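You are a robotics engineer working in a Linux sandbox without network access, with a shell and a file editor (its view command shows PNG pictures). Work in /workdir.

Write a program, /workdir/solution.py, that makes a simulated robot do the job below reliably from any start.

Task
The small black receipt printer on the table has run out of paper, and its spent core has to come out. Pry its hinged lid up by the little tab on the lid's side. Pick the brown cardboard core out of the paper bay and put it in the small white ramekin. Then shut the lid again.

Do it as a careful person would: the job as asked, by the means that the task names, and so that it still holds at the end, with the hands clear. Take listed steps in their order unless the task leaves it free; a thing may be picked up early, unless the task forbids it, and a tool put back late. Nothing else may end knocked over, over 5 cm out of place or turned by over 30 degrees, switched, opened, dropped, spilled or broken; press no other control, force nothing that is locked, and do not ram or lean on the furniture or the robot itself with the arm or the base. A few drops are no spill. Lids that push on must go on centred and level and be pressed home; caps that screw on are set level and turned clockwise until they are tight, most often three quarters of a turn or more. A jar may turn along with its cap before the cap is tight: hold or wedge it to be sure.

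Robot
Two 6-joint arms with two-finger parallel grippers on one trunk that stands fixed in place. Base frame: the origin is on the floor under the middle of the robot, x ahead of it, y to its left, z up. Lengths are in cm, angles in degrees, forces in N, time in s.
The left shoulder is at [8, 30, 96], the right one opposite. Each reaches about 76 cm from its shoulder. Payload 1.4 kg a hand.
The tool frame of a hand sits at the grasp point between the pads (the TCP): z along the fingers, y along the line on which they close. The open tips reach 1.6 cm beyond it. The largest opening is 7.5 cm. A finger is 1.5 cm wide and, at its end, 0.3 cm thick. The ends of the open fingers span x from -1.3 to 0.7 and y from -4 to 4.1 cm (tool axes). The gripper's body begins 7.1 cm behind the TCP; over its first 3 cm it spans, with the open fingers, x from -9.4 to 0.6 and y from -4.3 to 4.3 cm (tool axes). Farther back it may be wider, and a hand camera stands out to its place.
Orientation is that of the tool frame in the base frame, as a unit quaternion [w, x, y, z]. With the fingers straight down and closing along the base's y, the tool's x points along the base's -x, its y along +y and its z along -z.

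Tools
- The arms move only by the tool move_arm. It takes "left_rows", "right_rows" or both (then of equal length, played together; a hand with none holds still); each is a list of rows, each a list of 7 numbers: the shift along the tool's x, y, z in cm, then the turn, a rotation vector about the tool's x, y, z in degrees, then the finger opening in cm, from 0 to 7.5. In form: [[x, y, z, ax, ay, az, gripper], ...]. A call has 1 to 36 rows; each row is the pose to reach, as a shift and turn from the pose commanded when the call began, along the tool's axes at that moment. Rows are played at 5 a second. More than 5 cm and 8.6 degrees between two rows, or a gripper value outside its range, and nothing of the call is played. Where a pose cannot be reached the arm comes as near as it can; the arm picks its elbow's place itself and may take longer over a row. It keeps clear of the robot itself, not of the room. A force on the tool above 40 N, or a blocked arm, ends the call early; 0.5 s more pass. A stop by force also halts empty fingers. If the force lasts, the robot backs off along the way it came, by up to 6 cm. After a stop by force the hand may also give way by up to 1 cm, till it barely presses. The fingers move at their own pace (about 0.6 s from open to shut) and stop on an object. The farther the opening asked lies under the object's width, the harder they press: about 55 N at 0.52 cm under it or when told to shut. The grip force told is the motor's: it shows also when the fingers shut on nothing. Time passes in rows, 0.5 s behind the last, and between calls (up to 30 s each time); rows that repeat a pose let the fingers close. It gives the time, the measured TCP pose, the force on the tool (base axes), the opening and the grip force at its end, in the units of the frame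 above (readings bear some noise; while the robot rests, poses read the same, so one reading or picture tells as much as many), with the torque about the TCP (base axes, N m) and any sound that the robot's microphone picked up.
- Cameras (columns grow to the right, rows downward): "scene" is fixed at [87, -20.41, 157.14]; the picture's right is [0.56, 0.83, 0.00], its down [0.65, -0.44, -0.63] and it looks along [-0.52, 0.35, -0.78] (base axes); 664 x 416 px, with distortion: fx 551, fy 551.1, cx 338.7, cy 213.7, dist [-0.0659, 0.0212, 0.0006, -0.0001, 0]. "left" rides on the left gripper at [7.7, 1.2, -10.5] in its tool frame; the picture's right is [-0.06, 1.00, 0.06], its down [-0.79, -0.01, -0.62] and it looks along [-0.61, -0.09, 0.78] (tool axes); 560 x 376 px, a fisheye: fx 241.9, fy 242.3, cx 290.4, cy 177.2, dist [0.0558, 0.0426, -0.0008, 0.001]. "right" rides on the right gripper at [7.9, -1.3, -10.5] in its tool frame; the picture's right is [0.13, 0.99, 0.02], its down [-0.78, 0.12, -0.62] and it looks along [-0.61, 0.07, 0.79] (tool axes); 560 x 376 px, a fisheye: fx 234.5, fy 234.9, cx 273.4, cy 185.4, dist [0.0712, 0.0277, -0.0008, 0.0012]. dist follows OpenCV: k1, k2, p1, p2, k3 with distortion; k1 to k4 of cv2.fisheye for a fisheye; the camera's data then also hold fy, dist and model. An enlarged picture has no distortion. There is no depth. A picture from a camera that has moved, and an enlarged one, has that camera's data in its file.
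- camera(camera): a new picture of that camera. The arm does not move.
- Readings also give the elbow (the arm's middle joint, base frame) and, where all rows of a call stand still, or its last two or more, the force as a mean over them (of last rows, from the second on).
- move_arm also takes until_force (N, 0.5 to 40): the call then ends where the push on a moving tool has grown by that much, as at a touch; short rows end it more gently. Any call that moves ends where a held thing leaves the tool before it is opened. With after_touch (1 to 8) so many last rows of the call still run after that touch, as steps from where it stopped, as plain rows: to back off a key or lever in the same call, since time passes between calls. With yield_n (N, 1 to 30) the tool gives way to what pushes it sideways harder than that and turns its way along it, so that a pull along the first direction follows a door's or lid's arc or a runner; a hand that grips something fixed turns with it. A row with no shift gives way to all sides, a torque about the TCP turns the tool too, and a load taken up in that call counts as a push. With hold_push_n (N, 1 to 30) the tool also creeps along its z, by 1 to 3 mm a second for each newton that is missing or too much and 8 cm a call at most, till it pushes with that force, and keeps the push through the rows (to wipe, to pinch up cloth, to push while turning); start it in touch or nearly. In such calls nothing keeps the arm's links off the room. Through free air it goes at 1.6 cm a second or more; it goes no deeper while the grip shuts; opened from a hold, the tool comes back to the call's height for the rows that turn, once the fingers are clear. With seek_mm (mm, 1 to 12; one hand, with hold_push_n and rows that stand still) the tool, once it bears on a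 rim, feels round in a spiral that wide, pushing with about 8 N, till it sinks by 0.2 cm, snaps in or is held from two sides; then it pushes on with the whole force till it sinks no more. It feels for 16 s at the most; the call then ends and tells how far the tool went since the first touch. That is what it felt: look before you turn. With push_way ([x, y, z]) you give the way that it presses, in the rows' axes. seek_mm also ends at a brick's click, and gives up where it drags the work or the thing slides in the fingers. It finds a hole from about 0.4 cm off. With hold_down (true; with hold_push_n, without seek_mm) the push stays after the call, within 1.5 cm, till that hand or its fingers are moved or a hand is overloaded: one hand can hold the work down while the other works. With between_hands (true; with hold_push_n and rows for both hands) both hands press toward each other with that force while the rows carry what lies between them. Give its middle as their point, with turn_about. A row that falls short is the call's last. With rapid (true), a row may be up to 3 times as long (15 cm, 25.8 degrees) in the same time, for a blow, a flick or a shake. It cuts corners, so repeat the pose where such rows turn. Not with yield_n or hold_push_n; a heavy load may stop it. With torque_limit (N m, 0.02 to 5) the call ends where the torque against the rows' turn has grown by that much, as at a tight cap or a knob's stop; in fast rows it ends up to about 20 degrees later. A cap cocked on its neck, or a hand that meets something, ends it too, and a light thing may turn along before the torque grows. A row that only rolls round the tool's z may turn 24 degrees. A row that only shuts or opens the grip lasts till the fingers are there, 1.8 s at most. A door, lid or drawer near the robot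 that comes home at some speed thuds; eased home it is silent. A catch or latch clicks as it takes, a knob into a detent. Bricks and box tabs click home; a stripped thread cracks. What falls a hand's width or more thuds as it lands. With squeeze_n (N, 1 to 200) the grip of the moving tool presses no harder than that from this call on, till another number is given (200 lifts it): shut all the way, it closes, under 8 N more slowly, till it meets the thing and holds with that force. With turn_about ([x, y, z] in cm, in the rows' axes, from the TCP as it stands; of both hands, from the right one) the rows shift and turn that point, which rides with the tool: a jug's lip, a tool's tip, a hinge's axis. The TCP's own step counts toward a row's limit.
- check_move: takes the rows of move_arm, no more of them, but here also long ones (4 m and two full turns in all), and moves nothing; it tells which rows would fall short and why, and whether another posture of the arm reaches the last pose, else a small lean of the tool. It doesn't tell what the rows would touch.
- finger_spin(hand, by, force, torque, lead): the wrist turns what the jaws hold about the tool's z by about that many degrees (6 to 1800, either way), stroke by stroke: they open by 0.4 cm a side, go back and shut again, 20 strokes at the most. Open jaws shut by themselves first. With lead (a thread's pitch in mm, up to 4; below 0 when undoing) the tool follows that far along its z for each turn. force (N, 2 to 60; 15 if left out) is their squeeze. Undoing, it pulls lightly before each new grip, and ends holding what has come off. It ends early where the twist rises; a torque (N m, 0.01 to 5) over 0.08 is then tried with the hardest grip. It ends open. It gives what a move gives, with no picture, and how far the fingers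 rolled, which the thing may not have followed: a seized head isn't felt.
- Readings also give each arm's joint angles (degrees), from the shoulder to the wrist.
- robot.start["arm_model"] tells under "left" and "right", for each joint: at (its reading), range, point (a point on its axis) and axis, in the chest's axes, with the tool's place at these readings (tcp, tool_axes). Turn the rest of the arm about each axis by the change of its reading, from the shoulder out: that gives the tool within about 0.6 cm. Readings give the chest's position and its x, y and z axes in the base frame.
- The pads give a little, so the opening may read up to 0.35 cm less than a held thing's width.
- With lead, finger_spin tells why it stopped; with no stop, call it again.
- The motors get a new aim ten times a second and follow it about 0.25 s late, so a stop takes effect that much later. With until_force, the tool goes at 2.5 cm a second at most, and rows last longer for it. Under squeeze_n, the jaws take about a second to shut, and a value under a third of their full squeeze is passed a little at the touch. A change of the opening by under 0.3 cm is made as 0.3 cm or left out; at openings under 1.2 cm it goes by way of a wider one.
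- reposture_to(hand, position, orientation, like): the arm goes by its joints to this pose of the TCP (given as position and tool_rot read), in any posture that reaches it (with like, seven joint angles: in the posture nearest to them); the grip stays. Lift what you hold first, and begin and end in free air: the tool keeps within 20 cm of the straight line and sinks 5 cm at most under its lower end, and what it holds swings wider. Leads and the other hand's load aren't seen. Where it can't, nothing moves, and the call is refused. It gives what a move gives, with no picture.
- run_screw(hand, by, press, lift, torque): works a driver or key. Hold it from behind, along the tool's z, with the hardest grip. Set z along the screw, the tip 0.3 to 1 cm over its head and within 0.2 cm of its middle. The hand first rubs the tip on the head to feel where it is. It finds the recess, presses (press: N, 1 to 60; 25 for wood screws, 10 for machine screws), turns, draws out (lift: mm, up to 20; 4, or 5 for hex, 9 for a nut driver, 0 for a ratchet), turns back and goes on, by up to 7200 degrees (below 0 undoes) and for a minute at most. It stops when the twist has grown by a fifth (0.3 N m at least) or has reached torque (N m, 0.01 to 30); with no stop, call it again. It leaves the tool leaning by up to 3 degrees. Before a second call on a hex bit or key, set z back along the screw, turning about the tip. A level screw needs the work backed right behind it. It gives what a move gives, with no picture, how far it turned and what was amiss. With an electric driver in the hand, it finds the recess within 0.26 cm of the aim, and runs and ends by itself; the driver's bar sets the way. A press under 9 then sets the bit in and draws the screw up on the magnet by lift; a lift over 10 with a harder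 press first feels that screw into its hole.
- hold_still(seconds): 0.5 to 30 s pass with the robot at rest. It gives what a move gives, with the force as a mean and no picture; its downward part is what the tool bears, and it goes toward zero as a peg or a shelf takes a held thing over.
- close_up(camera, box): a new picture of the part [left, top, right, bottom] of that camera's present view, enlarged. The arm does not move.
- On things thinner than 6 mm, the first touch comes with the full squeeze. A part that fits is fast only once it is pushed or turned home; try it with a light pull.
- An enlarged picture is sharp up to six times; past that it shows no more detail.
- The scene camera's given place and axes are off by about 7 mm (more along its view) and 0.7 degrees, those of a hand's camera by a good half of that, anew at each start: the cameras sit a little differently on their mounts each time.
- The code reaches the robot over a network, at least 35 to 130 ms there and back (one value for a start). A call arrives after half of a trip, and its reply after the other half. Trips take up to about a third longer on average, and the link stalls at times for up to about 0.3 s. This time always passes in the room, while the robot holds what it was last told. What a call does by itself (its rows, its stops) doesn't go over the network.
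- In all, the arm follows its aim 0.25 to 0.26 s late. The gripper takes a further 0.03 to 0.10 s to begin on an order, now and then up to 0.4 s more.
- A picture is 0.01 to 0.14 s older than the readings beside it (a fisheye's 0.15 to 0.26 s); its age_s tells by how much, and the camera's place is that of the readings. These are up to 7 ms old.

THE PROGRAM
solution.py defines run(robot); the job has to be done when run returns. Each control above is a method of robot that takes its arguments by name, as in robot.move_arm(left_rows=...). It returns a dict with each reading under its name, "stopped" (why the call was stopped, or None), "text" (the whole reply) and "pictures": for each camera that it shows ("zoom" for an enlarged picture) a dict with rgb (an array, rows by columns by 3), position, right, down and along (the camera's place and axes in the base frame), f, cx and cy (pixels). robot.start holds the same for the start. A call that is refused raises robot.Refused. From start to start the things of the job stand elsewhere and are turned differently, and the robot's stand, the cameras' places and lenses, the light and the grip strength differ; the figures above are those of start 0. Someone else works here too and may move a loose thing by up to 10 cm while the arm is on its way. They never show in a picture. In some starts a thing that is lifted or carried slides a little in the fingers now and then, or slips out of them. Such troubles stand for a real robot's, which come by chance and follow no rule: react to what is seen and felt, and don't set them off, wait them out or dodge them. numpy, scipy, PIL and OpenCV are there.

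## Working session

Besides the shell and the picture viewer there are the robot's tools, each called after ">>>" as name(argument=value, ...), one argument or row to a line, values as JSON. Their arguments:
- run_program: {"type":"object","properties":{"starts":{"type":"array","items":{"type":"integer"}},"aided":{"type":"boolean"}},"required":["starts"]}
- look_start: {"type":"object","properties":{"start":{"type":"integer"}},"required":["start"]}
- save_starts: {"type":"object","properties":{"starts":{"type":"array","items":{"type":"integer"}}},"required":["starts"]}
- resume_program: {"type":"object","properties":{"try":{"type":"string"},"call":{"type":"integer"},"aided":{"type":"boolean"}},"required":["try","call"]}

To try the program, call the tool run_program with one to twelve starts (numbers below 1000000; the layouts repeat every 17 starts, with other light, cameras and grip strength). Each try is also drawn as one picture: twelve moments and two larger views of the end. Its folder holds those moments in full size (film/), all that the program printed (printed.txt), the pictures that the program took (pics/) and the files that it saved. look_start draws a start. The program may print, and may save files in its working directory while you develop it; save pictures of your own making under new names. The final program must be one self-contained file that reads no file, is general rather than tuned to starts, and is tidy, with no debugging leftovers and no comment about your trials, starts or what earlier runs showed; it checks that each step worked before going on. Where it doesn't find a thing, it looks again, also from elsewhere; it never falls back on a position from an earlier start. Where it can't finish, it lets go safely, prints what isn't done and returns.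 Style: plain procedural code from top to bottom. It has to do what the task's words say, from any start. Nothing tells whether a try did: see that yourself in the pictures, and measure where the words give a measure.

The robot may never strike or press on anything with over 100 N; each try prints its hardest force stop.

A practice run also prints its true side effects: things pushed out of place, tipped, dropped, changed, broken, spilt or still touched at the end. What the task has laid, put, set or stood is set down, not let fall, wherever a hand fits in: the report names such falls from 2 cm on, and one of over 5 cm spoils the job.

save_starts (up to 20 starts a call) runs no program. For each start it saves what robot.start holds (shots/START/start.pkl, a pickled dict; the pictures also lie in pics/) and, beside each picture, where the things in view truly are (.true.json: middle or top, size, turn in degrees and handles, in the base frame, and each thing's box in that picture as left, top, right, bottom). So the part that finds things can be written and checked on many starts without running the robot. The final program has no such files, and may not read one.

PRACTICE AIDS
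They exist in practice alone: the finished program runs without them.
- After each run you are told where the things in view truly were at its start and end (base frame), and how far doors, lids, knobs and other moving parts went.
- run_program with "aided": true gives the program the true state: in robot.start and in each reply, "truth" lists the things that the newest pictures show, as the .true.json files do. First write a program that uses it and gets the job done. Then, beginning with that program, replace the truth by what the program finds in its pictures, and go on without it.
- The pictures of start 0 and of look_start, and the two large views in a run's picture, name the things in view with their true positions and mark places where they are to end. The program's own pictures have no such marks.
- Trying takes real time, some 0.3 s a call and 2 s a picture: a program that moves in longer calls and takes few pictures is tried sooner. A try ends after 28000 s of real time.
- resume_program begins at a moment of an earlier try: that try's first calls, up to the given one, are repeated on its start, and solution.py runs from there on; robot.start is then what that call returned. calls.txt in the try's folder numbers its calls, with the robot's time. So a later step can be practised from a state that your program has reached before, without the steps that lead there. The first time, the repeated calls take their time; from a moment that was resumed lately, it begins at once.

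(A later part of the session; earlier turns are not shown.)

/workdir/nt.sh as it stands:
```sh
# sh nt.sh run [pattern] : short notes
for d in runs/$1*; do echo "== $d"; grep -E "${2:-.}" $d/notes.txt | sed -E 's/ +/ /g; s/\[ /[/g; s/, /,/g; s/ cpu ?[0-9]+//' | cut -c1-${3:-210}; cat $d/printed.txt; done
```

>>> run_program(
  starts=[103,105,106,108,109,110,112,114],
  aided=true,
)

```text
start 103: the program ran to its end; ended at 113 s after 78 calls; force stops 7, the hardest at 54 N; side effects: table is still touched; picture: runs/016_start103/film.png
truly, at the start (base frame, cm): receipt printer lid middle [57.3, -12.1, 85.3], turned to -0.0 degrees (shut 0.0, open 95.0); spent roll core middle [57.1, -12.1, 79.0], turned 177.0 degrees; ramekin middle [63.1, 1.8, 76.5], turned 20.0 degrees; napkin middle [37.2, 22.6, 74.3], its own corners [[43.6, 32.2, 74.3], [32.8, 32.9, 74.3], [31.2, 13.3, 74.3], [42.0, 12.5, 74.3]], 100% lying open; receipt printer feed button middle [44.9, -11.5, 81.3], slid to -0.0 (shut 0.0, open 0.2); receipt printer middle [54.1, -12.0, 80.2], turned -93.0 degrees; receipt printer cord middle [62.2, -21.4, 76.0]; receipt printer plug middle [64.3, -27.4, 76.5], turned 175.0 degrees; fork middle [66.4, -26.6, 74.6], turned -3.0 degrees; napkin middle [67.6, -26.3, 74.3], its own corners [[61.2, -35.8, 74.3], [72.0, -36.6, 74.3], [73.6, -16.9, 74.3], [62.8, -16.1, 74.3]], 100% lying open
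truly, at the end (base frame, cm): receipt printer lid middle [57.2, -12.0, 85.3], turned to -0.0 degrees (shut 0.0, open 95.0); ramekin middle [63.1, 1.8, 76.5], turned 20.0 degrees; receipt printer middle [54.1, -11.9, 80.2], turned -93.0 degrees; receipt printer feed button middle [44.8, -11.5, 81.3], slid to -0.0 (shut 0.0, open 0.2); receipt printer cord middle [62.3, -21.3, 76.0]; napkin middle [37.2, 22.6, 74.3], its own corners [[43.6, 32.2, 74.3], [32.8, 32.9, 74.3], [31.1, 13.3, 74.3], [42.0, 12.5, 74.3]], 100% lying open; receipt printer plug middle [64.4, -27.4, 76.5], turned 174.0 degrees; fork middle [66.4, -26.6, 74.6], turned -3.0 degrees; table lantern middle [79.8, -8.3, 81.0], turned 177.0 degrees; napkin middle [67.6, -26.3, 74.3], its own corners [[61.2, -35.8, 74.3], [72.0, -36.6, 74.3], [73.6, -16.9, 74.3], [62.8, -16.1, 74.3]], 100% lying open; napkin middle [88.9, 16.4, 74.3], its own corners [[95.3, 26.0, 74.3], [84.5, 26.7, 74.3], [82.9, 7.1, 74.3], [93.7, 6.3, 74.3]], 100% lying open; fork middle [90.7, 16.7, 74.6], turned 179.0 degrees
truly, parts that move: receipt printer lid turns from 0 (shut) to 95 (open) degrees: -0 at the start, -0 to 0.2 on the way, -0 at the end; receipt printer feed button slides from 0 (shut) to 2 (open) mm: -0 at the start, -0 to -0 on the way, -0 at the end
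Stopped: the left arm is blocked. Not done: open the lid, put the core in the ramekin, shut the lid.

start 105: the program ran to its end; ended at 123 s after 81 calls; force stops 0; side effects: ramekin was pushed out of place; alcove napkin was pushed out of place; picture: runs/016_start105/film.png
truly, at the start (base frame, cm): receipt printer lid middle [59.0, -14.0, 85.1], turned to -0.0 degrees (shut 0.0, open 95.0); ramekin middle [60.3, 8.8, 76.3], turned -178.0 degrees; receipt printer plug middle [54.9, -30.4, 76.3], turned 136.0 degrees; receipt printer cord middle [57.0, -24.3, 75.8]; fork middle [57.0, -31.0, 74.4], turned -42.0 degrees; napkin middle [58.1, -31.5, 74.1], its own corners [[47.1, -34.9, 74.1], [55.1, -42.3, 74.1], [68.7, -28.0, 74.1], [60.8, -20.6, 74.1]], 100% lying open; receipt printer middle [56.6, -11.9, 80.0], turned -132.0 degrees; receipt printer feed button middle [49.7, -5.7, 81.1], slid to -0.0 (shut 0.0, open 0.2); napkin middle [65.1, 25.6, 74.1], its own corners [[76.1, 29.1, 74.1], [68.2, 36.4, 74.1], [54.5, 22.1, 74.1], [62.5, 14.8, 74.1]], 100% lying open; table lantern middle [79.0, -25.2, 80.8], turned 138.0 degrees
truly, at the end (base frame, cm): receipt printer lid middle [59.0, -14.0, 85.1], turned to -0.0 degrees (shut 0.0, open 95.0); ramekin middle [59.8, 26.4, 76.3], turned -171.0 degrees; receipt printer plug middle [54.9, -30.4, 76.3], turned 136.0 degrees; receipt printer cord middle [57.0, -24.3, 75.8]; fork middle [57.0, -31.0, 74.4], turned -42.0 degrees; napkin middle [58.1, -31.5, 74.1], its own corners [[47.1, -34.9, 74.1], [55.1, -42.3, 74.1], [68.7, -28.0, 74.1], [60.8, -20.6, 74.1]], 100% lying open; receipt printer feed button middle [49.7, -5.7, 81.1], slid to -0.0 (shut 0.0, open 0.2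); receipt printer middle [56.6, -11.9, 80.0], turned -132.0 degrees; napkin middle [68.3, 35.3, 72.9], its own corners [[77.4, 34.0, 69.0], [69.9, 41.2, 66.7], [58.1, 34.7, 73.2], [64.2, 26.0, 74.1]], 90% lying open
truly, parts that move: receipt printer lid turns from 0 (shut) to 95 (open) degrees: -0 at the start, -0 to 0.2 on the way, -0 at the end; receipt printer feed button slides from 0 (shut) to 2 (open) mm: -0 at the start, -0 to -0 on the way, -0 at the end
Stopped: the left arm is blocked. Not done: open the lid, put the core in the ramekin, shut the lid.

start 106: the program ran to its end; ended at 242 s after 129 calls; force stops 0; side effects: none; picture: runs/016_start106/film.png
truly, at the start (base frame, cm): receipt printer lid middle [63.5, -12.3, 85.1], turned to -0.0 degrees (shut 0.0, open 95.0); spent roll core middle [63.3, -12.4, 79.0], turned -178.0 degrees; ramekin middle [49.2, -0.7, 76.1], turned 41.0 degrees; napkin middle [40.6, 20.6, 74.1], its own corners [[46.2, 30.6, 74.1], [35.3, 30.5, 74.1], [35.4, 10.7, 74.1], [46.2, 10.9, 74.1]], 100% lying open; receipt printer feed button middle [51.1, -12.8, 81.0], slid to -0.0 (shut 0.0, open 0.2); receipt printer middle [60.3, -12.5, 80.0], turned -88.0 degrees; receipt printer cord middle [69.2, -21.2, 75.8]; receipt printer plug middle [71.8, -27.0, 76.3], turned 180.0 degrees; fork middle [73.8, -26.0, 74.4], turned 2.0 degrees; napkin middle [75.0, -25.6, 74.1], its own corners [[69.4, -35.7, 74.1], [80.2, -35.5, 74.1], [80.2, -15.8, 74.1], [69.4, -15.9, 74.1]], 100% lying open
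truly, at the end (base frame, cm): receipt printer lid middle [63.6, -12.6, 85.1], turned to -0.0 degrees (shut 0.0, open 95.0); spent roll core middle [49.4, -0.8, 78.4], turned 169.0 degrees; ramekin middle [49.2, -0.7, 76.1], turned 41.0 degrees; napkin middle [40.6, 20.6, 74.1], its own corners [[46.2, 30.6, 74.1], [35.3, 30.5, 74.1], [35.4, 10.7, 74.1], [46.2, 10.9, 74.1]], 100% lying open; receipt printer feed button middle [51.2, -12.8, 81.0], slid to -0.0 (shut 0.0, open 0.2); receipt printer middle [60.5, -12.7, 80.0], turned -89.0 degrees
truly, parts that move: receipt printer lid turns from 0 (shut) to 95 (open) degrees: -0 at the start, -0 to 94.3 on the way, -0 at the end; receipt printer feed button slides from 0 (shut) to 2 (open) mm: -0 at the start, -0 to -0 on the way, -0 at the end
Done: the core is in the ramekin and the lid is shut.

start 108: the program ran to its end; ended at 352 s after 177 calls; force stops 0; side effects: none; picture: runs/016_start108/film.png
truly, at the start (base frame, cm): receipt printer lid middle [60.4, -13.1, 86.2], turned to -0.0 degrees (shut 0.0, open 95.0); spent roll core middle [60.2, -13.1, 80.4], turned 176.0 degrees; ramekin middle [57.5, -0.4, 77.2], turned -11.0 degrees; napkin middle [40.9, 21.9, 75.2], its own corners [[47.4, 31.4, 75.2], [36.6, 32.3, 75.2], [34.7, 12.7, 75.2], [45.5, 11.7, 75.2]], 100% lying open; receipt printer feed button middle [48.0, -12.3, 82.1], slid to -0.0 (shut 0.0, open 0.2); receipt printer middle [57.2, -12.9, 81.1], turned -94.0 degrees; receipt printer cord middle [65.2, -22.5, 76.9]; receipt printer plug middle [67.2, -28.6, 77.4], turned 174.0 degrees; fork middle [69.2, -27.8, 75.4], turned -4.0 degrees; napkin middle [70.4, -27.5, 75.2], its own corners [[63.9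, -36.9, 75.2], [74.7, -37.9, 75.2], [76.6, -18.2, 75.2], [65.8, -17.3, 75.2]], 100% lying open
truly, at the end (base frame, cm): receipt printer lid middle [60.4, -13.3, 86.2], turned to -0.0 degrees (shut 0.0, open 95.0); spent roll core middle [57.8, -0.6, 79.8], turned 147.0 degrees; ramekin middle [57.5, -0.4, 77.2], turned -11.0 degrees; napkin middle [40.9, 21.9, 75.2], its own corners [[47.4, 31.4, 75.2], [36.6, 32.3, 75.2], [34.7, 12.7, 75.2], [45.5, 11.7, 75.2]], 100% lying open; receipt printer feed button middle [48.0, -12.3, 82.1], slid to -0.0 (shut 0.0, open 0.2); receipt printer middle [57.2, -13.1, 81.1], turned -95.0 degrees; receipt printer plug middle [67.2, -28.7, 77.4], turned 175.0 degrees; receipt printer cord middle [65.1, -22.7, 76.9]
truly, parts that move: receipt printer lid turns from 0 (shut) to 95 (open) degrees: -0 at the start, -0 to 93.9 on the way, -0 at the end; receipt printer feed button slides from 0 (shut) to 2 (open) mm: -0 at the start, -0 to -0 on the way, -0 at the end
Done: the core is in the ramekin and the lid is shut.

start 109: the program ran to its end; ended at 308 s after 162 calls; force stops 0; side effects: none; picture: runs/016_start109/film.png
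truly, at the start (base frame, cm): receipt printer lid middle [58.8, -8.5, 85.4], turned to -0.0 degrees (shut 0.0, open 95.0); ramekin middle [64.4, 10.1, 76.3], turned 62.0 degrees; receipt printer plug middle [55.2, -25.1, 76.6], turned 138.0 degrees; fork middle [57.4, -25.6, 74.7], turned -40.0 degrees; napkin middle [58.5, -26.1, 74.4], its own corners [[47.6, -29.8, 74.4], [55.8, -37.0, 74.4], [69.0, -22.3, 74.4], [60.8, -15.1, 74.4]], 100% lying open; receipt printer cord middle [57.2, -18.9, 76.1]; napkin middle [63.7, 31.3, 74.4], its own corners [[74.6, 35.0, 74.4], [66.4, 42.1, 74.4], [53.3, 27.4, 74.4], [61.4, 20.3, 74.4]], 100% lying open; receipt printer middle [56.4, -6.5, 80.3], turned -130.0 degrees; receipt printer feed button middle [49.3, -0.6, 81.3], slid to -0.0 (shut 0.0, open 0.2); table lantern middle [79.1, -19.1, 81.1], turned 140.0 degrees; leather chair middle [32.4, -40.5, 50.1], turned -40.0 degrees
truly, at the end (base frame, cm): receipt printer lid middle [58.8, -8.5, 85.4], turned to -0.0 degrees (shut 0.0, open 95.0); spent roll core middle [64.2, 10.0, 78.7], turned 152.0 degrees; ramekin middle [64.4, 10.1, 76.3], turned 62.0 degrees; receipt printer plug middle [55.2, -25.0, 76.6], turned 138.0 degrees; fork middle [57.4, -25.6, 74.7], turned -40.0 degrees; receipt printer cord middle [57.2, -18.9, 76.1]; napkin middle [58.5, -26.1, 74.4], its own corners [[47.6, -29.8, 74.4], [55.8, -37.0, 74.4], [69.0, -22.3, 74.4], [60.8, -15.1, 74.4]], 100% lying open; napkin middle [63.7, 31.3, 74.4], its own corners [[74.6, 35.0, 74.4], [66.4, 42.1, 74.4], [53.3, 27.4, 74.4], [61.4, 20.3, 74.4]], 100% lying open; receipt printer feed button middle [49.3, -0.6, 81.3], slid to -0.0 (shut 0.0, open 0.2); receipt printer middle [56.4, -6.5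, 80.3], turned -130.0 degrees
truly, parts that move: receipt printer lid turns from 0 (shut) to 95 (open) degrees: -0 at the start, -0 to 90.4 on the way, -0 at the end; receipt printer feed button slides from 0 (shut) to 2 (open) mm: -0 at the start, -0 to -0 on the way, -0 at the end
Done: the core is in the ramekin and the lid is shut.

start 110: the program ran to its end; ended at 307 s after 148 calls; force stops 0; side effects: none; picture: runs/016_start110/film.png
truly, at the start (base frame, cm): receipt printer lid middle [59.3, -5.0, 86.3], turned to -0.0 degrees (shut 0.0, open 95.0); spent roll core middle [59.1, -5.1, 80.2], turned 174.0 degrees; ramekin middle [59.1, 10.6, 77.2], turned -44.0 degrees; napkin middle [40.7, 30.5, 75.3], its own corners [[47.5, 39.8, 75.3], [36.8, 41.0, 75.3], [34.3, 21.4, 75.3], [45.1, 20.2, 75.3]], 100% lying open; receipt printer feed button middle [46.9, -3.9, 82.2], slid to -0.0 (shut 0.0, open 0.2); receipt printer plug middle [65.7, -20.7, 77.5], turned 172.0 degrees; receipt printer middle [56.1, -4.8, 81.2], turned -96.0 degrees; receipt printer cord middle [63.8, -14.5, 77.0]; fork middle [67.7, -19.9, 75.5], turned -6.0 degrees; napkin middle [69.0, -19.7, 75.3], its own corners [[62.1, -28.9, 75.3], [72.9, -30.2, 75.3], [75.4, -10.6, 75.3], [64.6, -9.3, 75.3]], 100% lying open
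truly, at the end (base frame, cm): receipt printer lid middle [59.3, -5.1, 86.3], turned to -0.0 degrees (shut 0.0, open 95.0); spent roll core middle [58.6, 11.0, 79.7], turned -167.0 degrees; ramekin middle [59.1, 10.6, 77.2], turned -44.0 degrees; napkin middle [40.7, 30.5, 75.3], its own corners [[47.5, 39.8, 75.3], [36.8, 41.0, 75.3], [34.3, 21.4, 75.3], [45.1, 20.2, 75.3]], 100% lying open; receipt printer feed button middle [46.9, -3.9, 82.2], slid to -0.0 (shut 0.0, open 0.2); receipt printer middle [56.1, -4.8, 81.2], turned -96.0 degrees; receipt printer plug middle [65.7, -20.7, 77.5], turned 172.0 degrees; receipt printer cord middle [63.8, -14.5, 77.0]
truly, parts that move: receipt printer lid turns from 0 (shut) to 95 (open) degrees: -0 at the start, -0 to 94.3 on the way, -0 at the end; receipt printer feed button slides from 0 (shut) to 2 (open) mm: -0 at the start, -0 to -0 on the way, -0 at the end
Done: the core is in the ramekin and the lid is shut.

start 112: the program ran to its end; ended at 348 s after 177 calls; force stops 0; side effects: none; picture: runs/016_start112/film.png
truly, at the start (base frame, cm): receipt printer lid middle [60.5, -5.5, 85.7], turned to -0.0 degrees (shut 0.0, open 95.0); spent roll core middle [60.4, -5.6, 79.5], turned 175.0 degrees; ramekin middle [64.1, 11.7, 76.8], turned 56.0 degrees; napkin middle [41.8, 29.9, 74.7], its own corners [[48.6, 39.2, 74.7], [37.8, 40.4, 74.7], [35.4, 20.8, 74.7], [46.2, 19.6, 74.7]], 100% lying open; receipt printer feed button middle [48.2, -4.5, 81.6], slid to -0.0 (shut 0.0, open 0.2); receipt printer middle [57.4, -5.3, 80.6], turned -95.0 degrees; receipt printer plug middle [67.0, -21.1, 76.9], turned 173.0 degrees; receipt printer cord middle [65.1, -15.0, 76.4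]; fork middle [69.1, -20.4, 75.0], turned -5.0 degrees; napkin middle [70.3, -20.1, 74.7], its own corners [[63.5, -29.4, 74.7], [74.3, -30.6, 74.7], [76.7, -11.0, 74.7], [65.9, -9.8, 74.7]], 100% lying open
truly, at the end (base frame, cm): receipt printer lid middle [60.5, -5.5, 85.7], turned to -0.0 degrees (shut 0.0, open 95.0); spent roll core middle [63.9, 12.0, 78.9], turned 158.0 degrees; ramekin middle [64.1, 11.7, 76.8], turned 56.0 degrees; napkin middle [41.8, 29.9, 74.7], its own corners [[48.6, 39.2, 74.7], [37.8, 40.4, 74.7], [35.4, 20.8, 74.7], [46.2, 19.6, 74.7]], 100% lying open; receipt printer feed button middle [48.2, -4.5, 81.6], slid to -0.0 (shut 0.0, open 0.2); receipt printer middle [57.4, -5.3, 80.6], turned -95.0 degrees; receipt printer plug middle [67.0, -21.1, 76.9], turned 173.0 degrees
truly, parts that move: receipt printer lid turns from 0 (shut) to 95 (open) degrees: -0 at the start, -0 to 95 on the way, -0 at the end; receipt printer feed button slides from 0 (shut) to 2 (open) mm: -0 at the start, -0 to -0 on the way, -0 at the end
Done: the core is in the ramekin and the lid is shut.

start 114: the program ran to its end; ended at 475 s after 208 calls; force stops 0; side effects: none; picture: runs/016_start114/film.png
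truly, at the start (base frame, cm): receipt printer lid middle [59.9, -11.9, 87.0], turned to -0.0 degrees (shut 0.0, open 95.0); spent roll core middle [59.8, -11.9, 80.8], turned 175.0 degrees; ramekin middle [56.7, 4.9, 78.0], turned -65.0 degrees; napkin middle [40.8, 23.4, 76.0], its own corners [[47.5, 32.7, 76.0], [36.7, 33.8, 76.0], [34.5, 14.2, 76.0], [45.3, 13.1, 76.0]], 100% lying open; receipt printer feed button middle [47.6, -10.9, 83.0], slid to -0.0 (shut 0.0, open 0.2); receipt printer middle [56.8, -11.7, 81.9], turned -95.0 degrees; receipt printer cord middle [64.6, -21.3, 77.7]; receipt printer plug middle [66.6, -27.4, 78.2], turned 173.0 degrees; fork middle [68.6, -26.6, 76.3], turned -5.0 degrees; napkin middle [69.9, -26.4, 76.0], its own corners [[63.2, -35.7, 76.0], [74.0, -36.8, 76.0], [76.1, -17.2, 76.0], [65.4, -16.1, 76.0]], 100% lying open
truly, at the end (base frame, cm): receipt printer lid middle [67.2, -12.5, 92.2], turned to 94.2 degrees (shut 0.0, open 95.0); spent roll core middle [59.8, -11.9, 80.8], turned 176.0 degrees; ramekin middle [56.7, 4.9, 78.0], turned -65.0 degrees; napkin middle [40.8, 23.4, 76.0], its own corners [[47.5, 32.7, 76.0], [36.7, 33.8, 76.0], [34.5, 14.2, 76.0], [45.3, 13.1, 76.0]], 100% lying open; receipt printer feed button middle [47.6, -11.0, 83.0], slid to -0.0 (shut 0.0, open 0.2); receipt printer middle [56.8, -11.7, 81.9], turned -95.0 degrees; receipt printer plug middle [66.6, -27.4, 78.2], turned 173.0 degrees; receipt printer cord middle [64.7, -21.3, 77.8]
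truly, parts that move: receipt printer lid turns from 0 (shut) to 95 (open) degrees: -0 at the start, -0 to 94.2 on the way, 94.2 at the end; receipt printer feed button slides from 0 (shut) to 2 (open) mm: -0 at the start, -0 to -0 on the way, -0 at the end
Stopped: the core does not get into the ramekin. Not done: put the core in the ramekin, shut the lid.
```

```bash
cd /workdir && sh nt.sh 016_start103 . 260 | cut -d'|' -f1; sh nt.sh 016_start105 . 260 | cut -d'|' -f1;  sh nt.sh 016_start114 'pried|offset|take|grip|set|rest|core|!!|end' 200 | cut -d'|' -f1
```

```text
== runs/016_start103
 40.1 c34 v16 printer 0.37 [53.97 -11.95 74.18 -93.14 0.07] 
 40.1 c34 v16 ramekin [0.34] [63.11 1.86 74.28 0. -0. 4.3 4.18] 
 61.3 c38 v18 moved? 0.24 0.17 [0. 0. 0.] 
 73.2 c49 v18 pry 2 [-6.26 -0.3 10.61] 
 74.1 c50 v18 pry 4 [-6.19 -0.29 10.76] 
 75.1 c51 v18 pry 6 [-6.26 -0.25 10.81] 
 76.1 c52 v18 pry 8 [-6.23 -0.17 10.93] 
 78.7 c54 v18 pry 10 [-6.2 -0.19 10.98] 
 79.7 c55 v18 pry 12 [-6.18 -0.13 11.08] 
 80.7 c56 v18 pry 14 [-6.14 -0.11 11.25] 
 81.7 c57 v18 pry 16 [-6.12 -0.13 11.22] 
 83.8 c58 v18 !! stopped in row 5 (right hand): the arm was blocked (hand on something outside); the commanded pose is now the measured one ['stops so far: 1','stopped in row 5 (right hand): the arm was blocked (hand on something outside); the commanded pose i
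 84.8 c59 v18 !! None ['stops so far: 1'] 
 84.8 c59 v18 pry 18 [-6.39 -0.13 10.64] 
 85.8 c60 v18 !! None ['stops so far: 1'] 
 85.8 c60 v18 pry 20 [-6.24 -0.14 10.7 ] 
 86.7 c61 v18 !! None ['stops so far: 1'] 
 86.7 c61 v18 pry 22 [-6.26 -0.05 10.81] 
 87.9 c62 v18 !! None ['stops so far: 1'] 
 87.9 c62 v18 pry 24 [-6.16 -0.09 10.87] 
 92.6 c63 v18 !! stopped in row 18 (right hand): the arm was blocked (hand on something outside); the commanded pose is now the measured one ['stops so far: 2','stopped in row 18 (right hand): the arm was blocked (hand on something outside); the commanded pose
 93.6 c64 v18 !! None ['stops so far: 2'] 
 93.6 c64 v18 pry 26 [-6.32 -0.07 10.64] 
 94.6 c65 v18 !! None ['stops so far: 2'] 
 94.6 c65 v18 pry 28 [-6.27 -0.04 10.68] 
 95.6 c66 v18 !! None ['stops so far: 2'] 
 95.6 c66 v18 pry 30 [-6.12 -0.03 10.81] 
 95.6 c66 v18 pried 30 30 0.72 2.26 
 99.2 c67 v18 !! None ['stops so far: 2'] 
100.3 c68 v18 !! stopped in row 3 (left hand): the force on the tool passed its limit at 46 N (the readings are from after the stop); the commanded pose is now the measured one ['stops so far: 3,the hardest at 46 N','stopped in row 3 (left hand): the force on 
101.1 c69 v18 !! None ['stops so far: 3,the hardest at 46 N'] 
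102.1 c70 v18 !! None ['stops so far: 3,the hardest at 46 N'] 
103.3 c71 v18 !! stopped in row 3 (left hand): the force on the tool passed its limit at 50 N (the readings are from after the stop); the commanded pose is now the measured one ['stops so far: 4,the hardest at 50 N','stopped in row 3 (left hand): the force on 
104.5 c72 v18 !! stopped in row 3 (left hand): the force on the tool passed its limit at 48 N (the readings are from after the stop); the commanded pose is now the measured one ['stops so far: 5,the hardest at 50 N','stopped in row 3 (left hand): the force on 
105.7 c73 v18 !! stopped in row 3 (left hand): the force on the tool passed its limit at 50 N (the readings are from after the stop); the commanded pose is now the measured one ['stops so far: 6,the hardest at 50 N','stopped in row 3 (left hand): the force on 
106.8 c74 v18 !! stopped in row 3 (left hand): the force on the tool passed its limit at 54 N (the readings are from after the stop); the commanded pose is now the measured one ['stops so far: 7,the hardest at 54 N','stopped in row 3 (left hand): the force on 
108.0 c75 v18 !! stopped in row 3 (left hand): the force on the tool passed its limit at 54 N (the readings are from after the stop); the commanded pose is now the measured one ['stops so far: 8,the hardest at 54 N','stopped in row 3 (left hand): the force on 
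109.2 c76 v18 !! stopped in row 3 (left hand): the force on the tool passed its limit at 45 N (the readings are from after the stop); the commanded pose is now the measured one ['stops so far: 9,the hardest at 54 N','stopped in row 3 (left hand): the force on 
112.2 c77 v18 !! None ['stops so far: 9,the hardest at 54 N'] 
113.0 c78 v18 !! None ['stops so far: 9,the hardest at 54 N'] 
113.0 c78 v18 end [-0.02 -0.13 0.1 -2.91 0.01 -1.27] [-0.05 -0.02 0.3 0.04 -0.89 0.57] 
Stopped: the left arm is blocked. Not done: open the lid, put the core in the ramekin, shut the lid.
== runs/016_start105
 42.0 c34 v16 printer 0.36 [56.6 -11.93 73.81 -131.69 0.53] 
 42.0 c34 v16 ramekin [0.4] [60.33 8.73 74.13 -0. 0. 4.26 4.14] 
 65.7 c39 v18 moved? 0.20 0.20 [0. 0. 0.] 
 79.7 c52 v18 pry 2 [-6.2 -0.22 10.94] 
 80.8 c53 v18 pry 4 [-6.32 -0.22 11.05] 
 81.8 c54 v18 pry 6 [-6.32 -0.21 11.11] 
 82.9 c55 v18 pry 8 [-6.32 -0.2 11.22] 
 85.5 c57 v18 pry 10 [-6.36 -0.15 11.3 ] 
 86.6 c58 v18 pry 12 [-6.36 -0.12 11.39] 
 87.6 c59 v18 pry 14 [-6.37 -0.1 11.46] 
 88.7 c60 v18 pry 16 [-6.35 -0.1 11.72] 
 90.8 c61 v18 !! stopped in row 5 (right hand): the arm was blocked (hand on something outside); the commanded pose is now the measured one ['stops so far: 1','stopped in row 5 (right hand): the arm was blocked (hand on something outside); the commanded pose i
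 92.0 c62 v18 !! None ['stops so far: 1'] 
 92.0 c62 v18 pry 18 [-6.38 -0.13 11.04] 
 93.0 c63 v18 !! None ['stops so far: 1'] 
 93.0 c63 v18 pry 20 [-6.34 -0.07 11.06] 
 94.0 c64 v18 !! None ['stops so far: 1'] 
 94.0 c64 v18 pry 22 [-6.42 -0.08 11.1 ] 
 95.1 c65 v18 !! None ['stops so far: 1'] 
 95.1 c65 v18 pry 24 [-6.38 -0.03 11.23] 
100.0 c66 v18 !! stopped in row 20 (right hand): the arm was blocked (hand on something outside); the commanded pose is now the measured one ['stops so far: 2','stopped in row 20 (right hand): the arm was blocked (hand on something outside); the commanded pose
101.0 c67 v18 !! None ['stops so far: 2'] 
101.0 c67 v18 pry 26 [-6.43 -0.09 10.92] 
102.1 c68 v18 !! None ['stops so far: 2'] 
102.1 c68 v18 pry 28 [-6.34 -0.01 10.98] 
103.1 c69 v18 !! None ['stops so far: 2'] 
103.1 c69 v18 pry 30 [-6.41 0.11 11.22] 
103.1 c69 v18 pried 30 30 0.96 2.00 
106.3 c70 v18 !! None ['stops so far: 2'] 
108.2 c71 v18 !! None ['stops so far: 2'] 
109.0 c72 v18 !! None ['stops so far: 2'] 
110.0 c73 v18 !! None ['stops so far: 2'] 
114.6 c74 v18 !! None ['left hand out of reach,approached as far as the arm can: row 19 (row 19: joint 4 at its end (1 is at the shoulder); short by 2.9 cm and 4.0 degrees)','stops so far: 2'] 
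115.5 c75 v18 !! None ['left hand out of reach,approached as far as the arm can: row 1 (row 1: joint 4 at its end (1 is at the shoulder); short by 1.9 cm and 6.0 degrees)','stops so far: 2'] 
116.3 c76 v18 !! None ['left hand out of reach,approached as far as the arm can: row 1 (row 1: joint 4 at its end (1 is at the shoulder); short by 2.0 cm and 6.0 degrees)','stops so far: 2'] 
117.3 c77 v18 !! None ['left hand out of reach,approached as far as the arm can: row 1 (row 1: joint 4 at its end (1 is at the shoulder); short by 1.8 cm and 6.0 degrees)','stops so far: 2'] 
118.2 c78 v18 !! None ['left hand out of reach,approached as far as the arm can: row 1 (row 1: joint 4 at its end (1 is at the shoulder); short by 1.8 cm and 6.0 degrees)','stops so far: 2'] 
119.0 c79 v18 !! None ['left hand out of reach,approached as far as the arm can: row 1 (row 1: joint 4 at its end (1 is at the shoulder); short by 1.9 cm and 6.0 degrees)','stops so far: 2'] 
122.3 c80 v18 !! None ['stops so far: 2'] 
123.2 c81 v18 !! None ['stops so far: 2'] 
123.2 c81 v18 end [0.09 -0.07 -0.01 -0.37 2.28 -1.16] [-0.03 0.23 0.03 3.13 -2.01 0.45] 
Stopped: the left arm is blocked. Not done: open the lid, put the core in the ramekin, shut the lid.
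== runs/016_start114
128.7 c82 v31 !! stopped in row 2 (left hand): the arm was blocked; the commanded pose is now the measured one ['stops so far: 1','stopped in row 2 (left hand): the arm was blocked; the commanded pose
128.7 c82 v31 pried 14 20 9.12 2.18 
129.8 c83 v31 !! None ['stops so far: 1'] 
132.4 c84 v31 !! None ['stops so far: 1'] 
133.3 c85 v31 !! None ['stops so far: 1'] 
137.9 c86 v31 !! None ['stops so far: 1'] 
138.7 c87 v31 !! None ['stops so far: 1'] 
142.4 c88 v31 !! None ['stops so far: 1'] 
146.4 c89 v31 !! None ['stops so far: 1'] 
150.5 c91 v32 !! None ['stops so far: 1'] 
154.3 c92 v32 !! None ['stops so far: 1'] 
158.3 c94 v33 !! None ['stops so far: 1'] 
163.7 c95 v33 !! None ['stops so far: 1'] 
167.9 c97 v34 !! None ['stops so far: 1'] 
172.6 c98 v34 !! None ['stops so far: 1'] 
174.0 c99 v34 !! None ['stops so far: 1'] 
178.6 c101 v35 !! None ['stops so far: 1'] 
185.6 c102 v35 !! None ['stops so far: 1'] 
187.0 c104 v36 !! None ['stops so far: 1'] 
187.8 c105 v36 !! None ['stops so far: 1'] 
191.9 c106 v36 !! None ['stops so far: 1'] 
196.3 c107 v36 !! None ['stops so far: 1'] 
199.3 c108 v36 !! None ['stops so far: 1'] 
203.3 c109 v36 !! None ['stops so far: 1'] 
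207.4 c111 v37 !! None ['stops so far: 1'] 
211.2 c112 v37 !! None ['stops so far: 1'] 
215.3 c114 v38 !! None ['stops so far: 1'] 
220.7 c115 v38 !! None ['stops so far: 1'] 
224.9 c117 v39 !! None ['stops so far: 1'] 
229.6 c118 v39 !! None ['stops so far: 1'] 
231.0 c119 v39 !! None ['stops so far: 1'] 
235.6 c121 v40 !! None ['stops so far: 1'] 
242.9 c122 v40 !! None ['stops so far: 1'] 
247.5 c124 v41 !! None ['stops so far: 1'] 
252.2 c125 v41 !! None ['stops so far: 1'] 
253.8 c126 v41 !! None ['stops so far: 1'] 
258.4 c128 v42 !! None ['stops so far: 1'] 
259.1 c129 v42 !! None ['stops so far: 1'] 
259.1 c129 v42 core [0.52 0.03] [60.12 -12.02 76.97 -0.1 -0.04 7.67 1.08] 
259.1 c129 v42 take right 40 1.80 [12.21 54.2 65.05 30.92 61.75 -39.21] [2.33 2.46 2.34] 
266.1 c130 v42 !! None ['stops so far: 1'] 
267.9 c131 v42 !! None ['stops so far: 1'] 
269.0 c132 v42 !! None ['stops so far: 1'] 
270.6 c133 v42 !! None ['stops so far: 1'] 
274.7 c134 v42 !! None ['stops so far: 1'] 
279.1 c135 v42 !! None ['stops so far: 1'] 
283.8 c137 v43 !! None ['stops so far: 1'] 
288.5 c138 v43 !! None ['stops so far: 1'] 
290.0 c139 v43 !! None ['stops so far: 1'] 
294.7 c141 v44 !! None ['stops so far: 1'] 
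295.4 c142 v44 !! None ['stops so far: 1'] 
295.4 c142 v44 core [0.52 0.03] [60.12 -12.03 76.97 -0.09 -0.05 7.69 1.08] 
295.4 c142 v44 take right 40 1.80 [11.77 55.96 61.38 35. 59.59 -43.6 ] [2.52 2.68 2.5 ] 
302.0 c143 v44 !! None ['stops so far: 1'] 
303.8 c144 v44 !! None ['stops so far: 1'] 
304.9 c145 v44 !! None ['stops so far: 1'] 
306.5 c146 v44 !! None ['stops so far: 1'] 
310.7 c147 v44 !! None ['stops so far: 1'] 
315.1 c148 v44 !! None ['stops so far: 1'] 
319.7 c150 v45 !! None ['stops so far: 1'] 
324.4 c151 v45 !! None ['stops so far: 1'] 
326.0 c152 v45 !! None ['stops so far: 1'] 
330.6 c154 v46 !! None ['stops so far: 1'] 
331.4 c155 v46 !! None ['stops so far: 1'] 
331.4 c155 v46 core [0.55 0.03] [60.1 -12.03 76.97 -0.08 -0.02 7.65 1.08] 
331.4 c155 v46 take right 40 1.80 [11.92 55.89 61.53 34.78 60.06 -43.09] [2.51 2.67 2.49] 
337.2 c156 v46 !! None ['stops so far: 1'] 
338.9 c157 v46 !! None ['stops so far: 1'] 
340.1 c158 v46 !! None ['stops so far: 1'] 
341.6 c159 v46 !! None ['stops so far: 1'] 
345.8 c160 v46 !! None ['stops so far: 1'] 
350.2 c161 v46 !! None ['stops so far: 1'] 
354.8 c163 v47 !! None ['stops so far: 1'] 
359.4 c164 v47 !! None ['stops so far: 1'] 
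361.0 c165 v47 !! None ['stops so far: 1'] 
365.6 c167 v48 !! None ['stops so far: 1'] 
366.4 c168 v48 !! None ['stops so far: 1'] 
366.4 c168 v48 core [0.54 0.04] [60.08 -11.96 76.96 -0.09 -0.05 7.67 1.08] 
366.4 c168 v48 take right 40 1.80 [12.42 53.6 66.29 29.52 62.56 -37.46] [2.27 2.4 2.28] 
372.1 c169 v48 !! None ['stops so far: 1'] 
373.8 c170 v48 !! None ['stops so far: 1'] 
375.0 c171 v48 !! None ['stops so far: 1'] 
376.5 c172 v48 !! None ['stops so far: 1'] 
380.7 c173 v48 !! None ['stops so far: 1'] 
385.3 c174 v48 !! None ['stops so far: 1'] 
389.9 c176 v49 !! None ['stops so far: 1'] 
394.5 c177 v49 !! None ['stops so far: 1'] 
396.3 c178 v49 !! None ['stops so far: 1'] 
400.9 c180 v50 !! None ['stops so far: 1'] 
401.6 c181 v50 !! None ['stops so far: 1'] 
401.6 c181 v50 core [0.54 0.05] [60.12 -12.13 76.98 -0.11 -0. 7.67 1.07] 
401.6 c181 v50 take right 40 1.80 [11.93 55.29 62.69 33.67 60.56 -42.33] [2.45 2.6 2.44] 
407.4 c182 v50 !! None ['stops so far: 1'] 
409.1 c183 v50 !! None ['stops so far: 1'] 
410.3 c184 v50 !! None ['stops so far: 1'] 
411.9 c185 v50 !! None ['stops so far: 1'] 
416.0 c186 v50 !! None ['stops so far: 1'] 
420.6 c187 v50 !! None ['stops so far: 1'] 
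425.2 c189 v51 !! None ['stops so far: 1'] 
429.9 c190 v51 !! None ['stops so far: 1'] 
431.4 c191 v51 !! None ['stops so far: 1'] 
436.0 c193 v52 !! None ['stops so far: 1'] 
436.8 c194 v52 !! None ['stops so far: 1'] 
436.8 c194 v52 core [0.57 0.05] [60.12 -12.07 76.97 -0.1 -0.01 7.67 1.08] 
436.8 c194 v52 take right 40 1.80 [12.32 53.89 65.62 30.35 62.36 -38.53] [2.3 2.44 2.31] 
442.5 c195 v52 !! None ['stops so far: 1'] 
444.3 c196 v52 !! None ['stops so far: 1'] 
445.4 c197 v52 !! None ['stops so far: 1'] 
447.0 c198 v52 !! None ['stops so far: 1'] 
451.1 c199 v52 !! None ['stops so far: 1'] 
455.6 c200 v52 !! None ['stops so far: 1'] 
460.2 c202 v53 !! None ['stops so far: 1'] 
464.8 c203 v53 !! None ['stops so far: 1'] 
466.5 c204 v53 !! None ['stops so far: 1'] 
471.2 c206 v54 !! None ['stops so far: 1'] 
471.9 c207 v54 !! None ['stops so far: 1'] 
471.9 c207 v54 core [0.53 0.03] [60.13 -11.98 76.96 -0.11 -0.07 7.69 1.09] 
475.4 c208 v54 !! None ['stops so far: 1'] 
475.4 c208 v54 end [0.16 -0.17 0.09 -4.4 0.13 -1.58] [0.21 0.01 -0.07 -1.04 1.06 1.82] 
Stopped: the core does not get into the ramekin. Not done: put the core in the ramekin, shut the lid.
```

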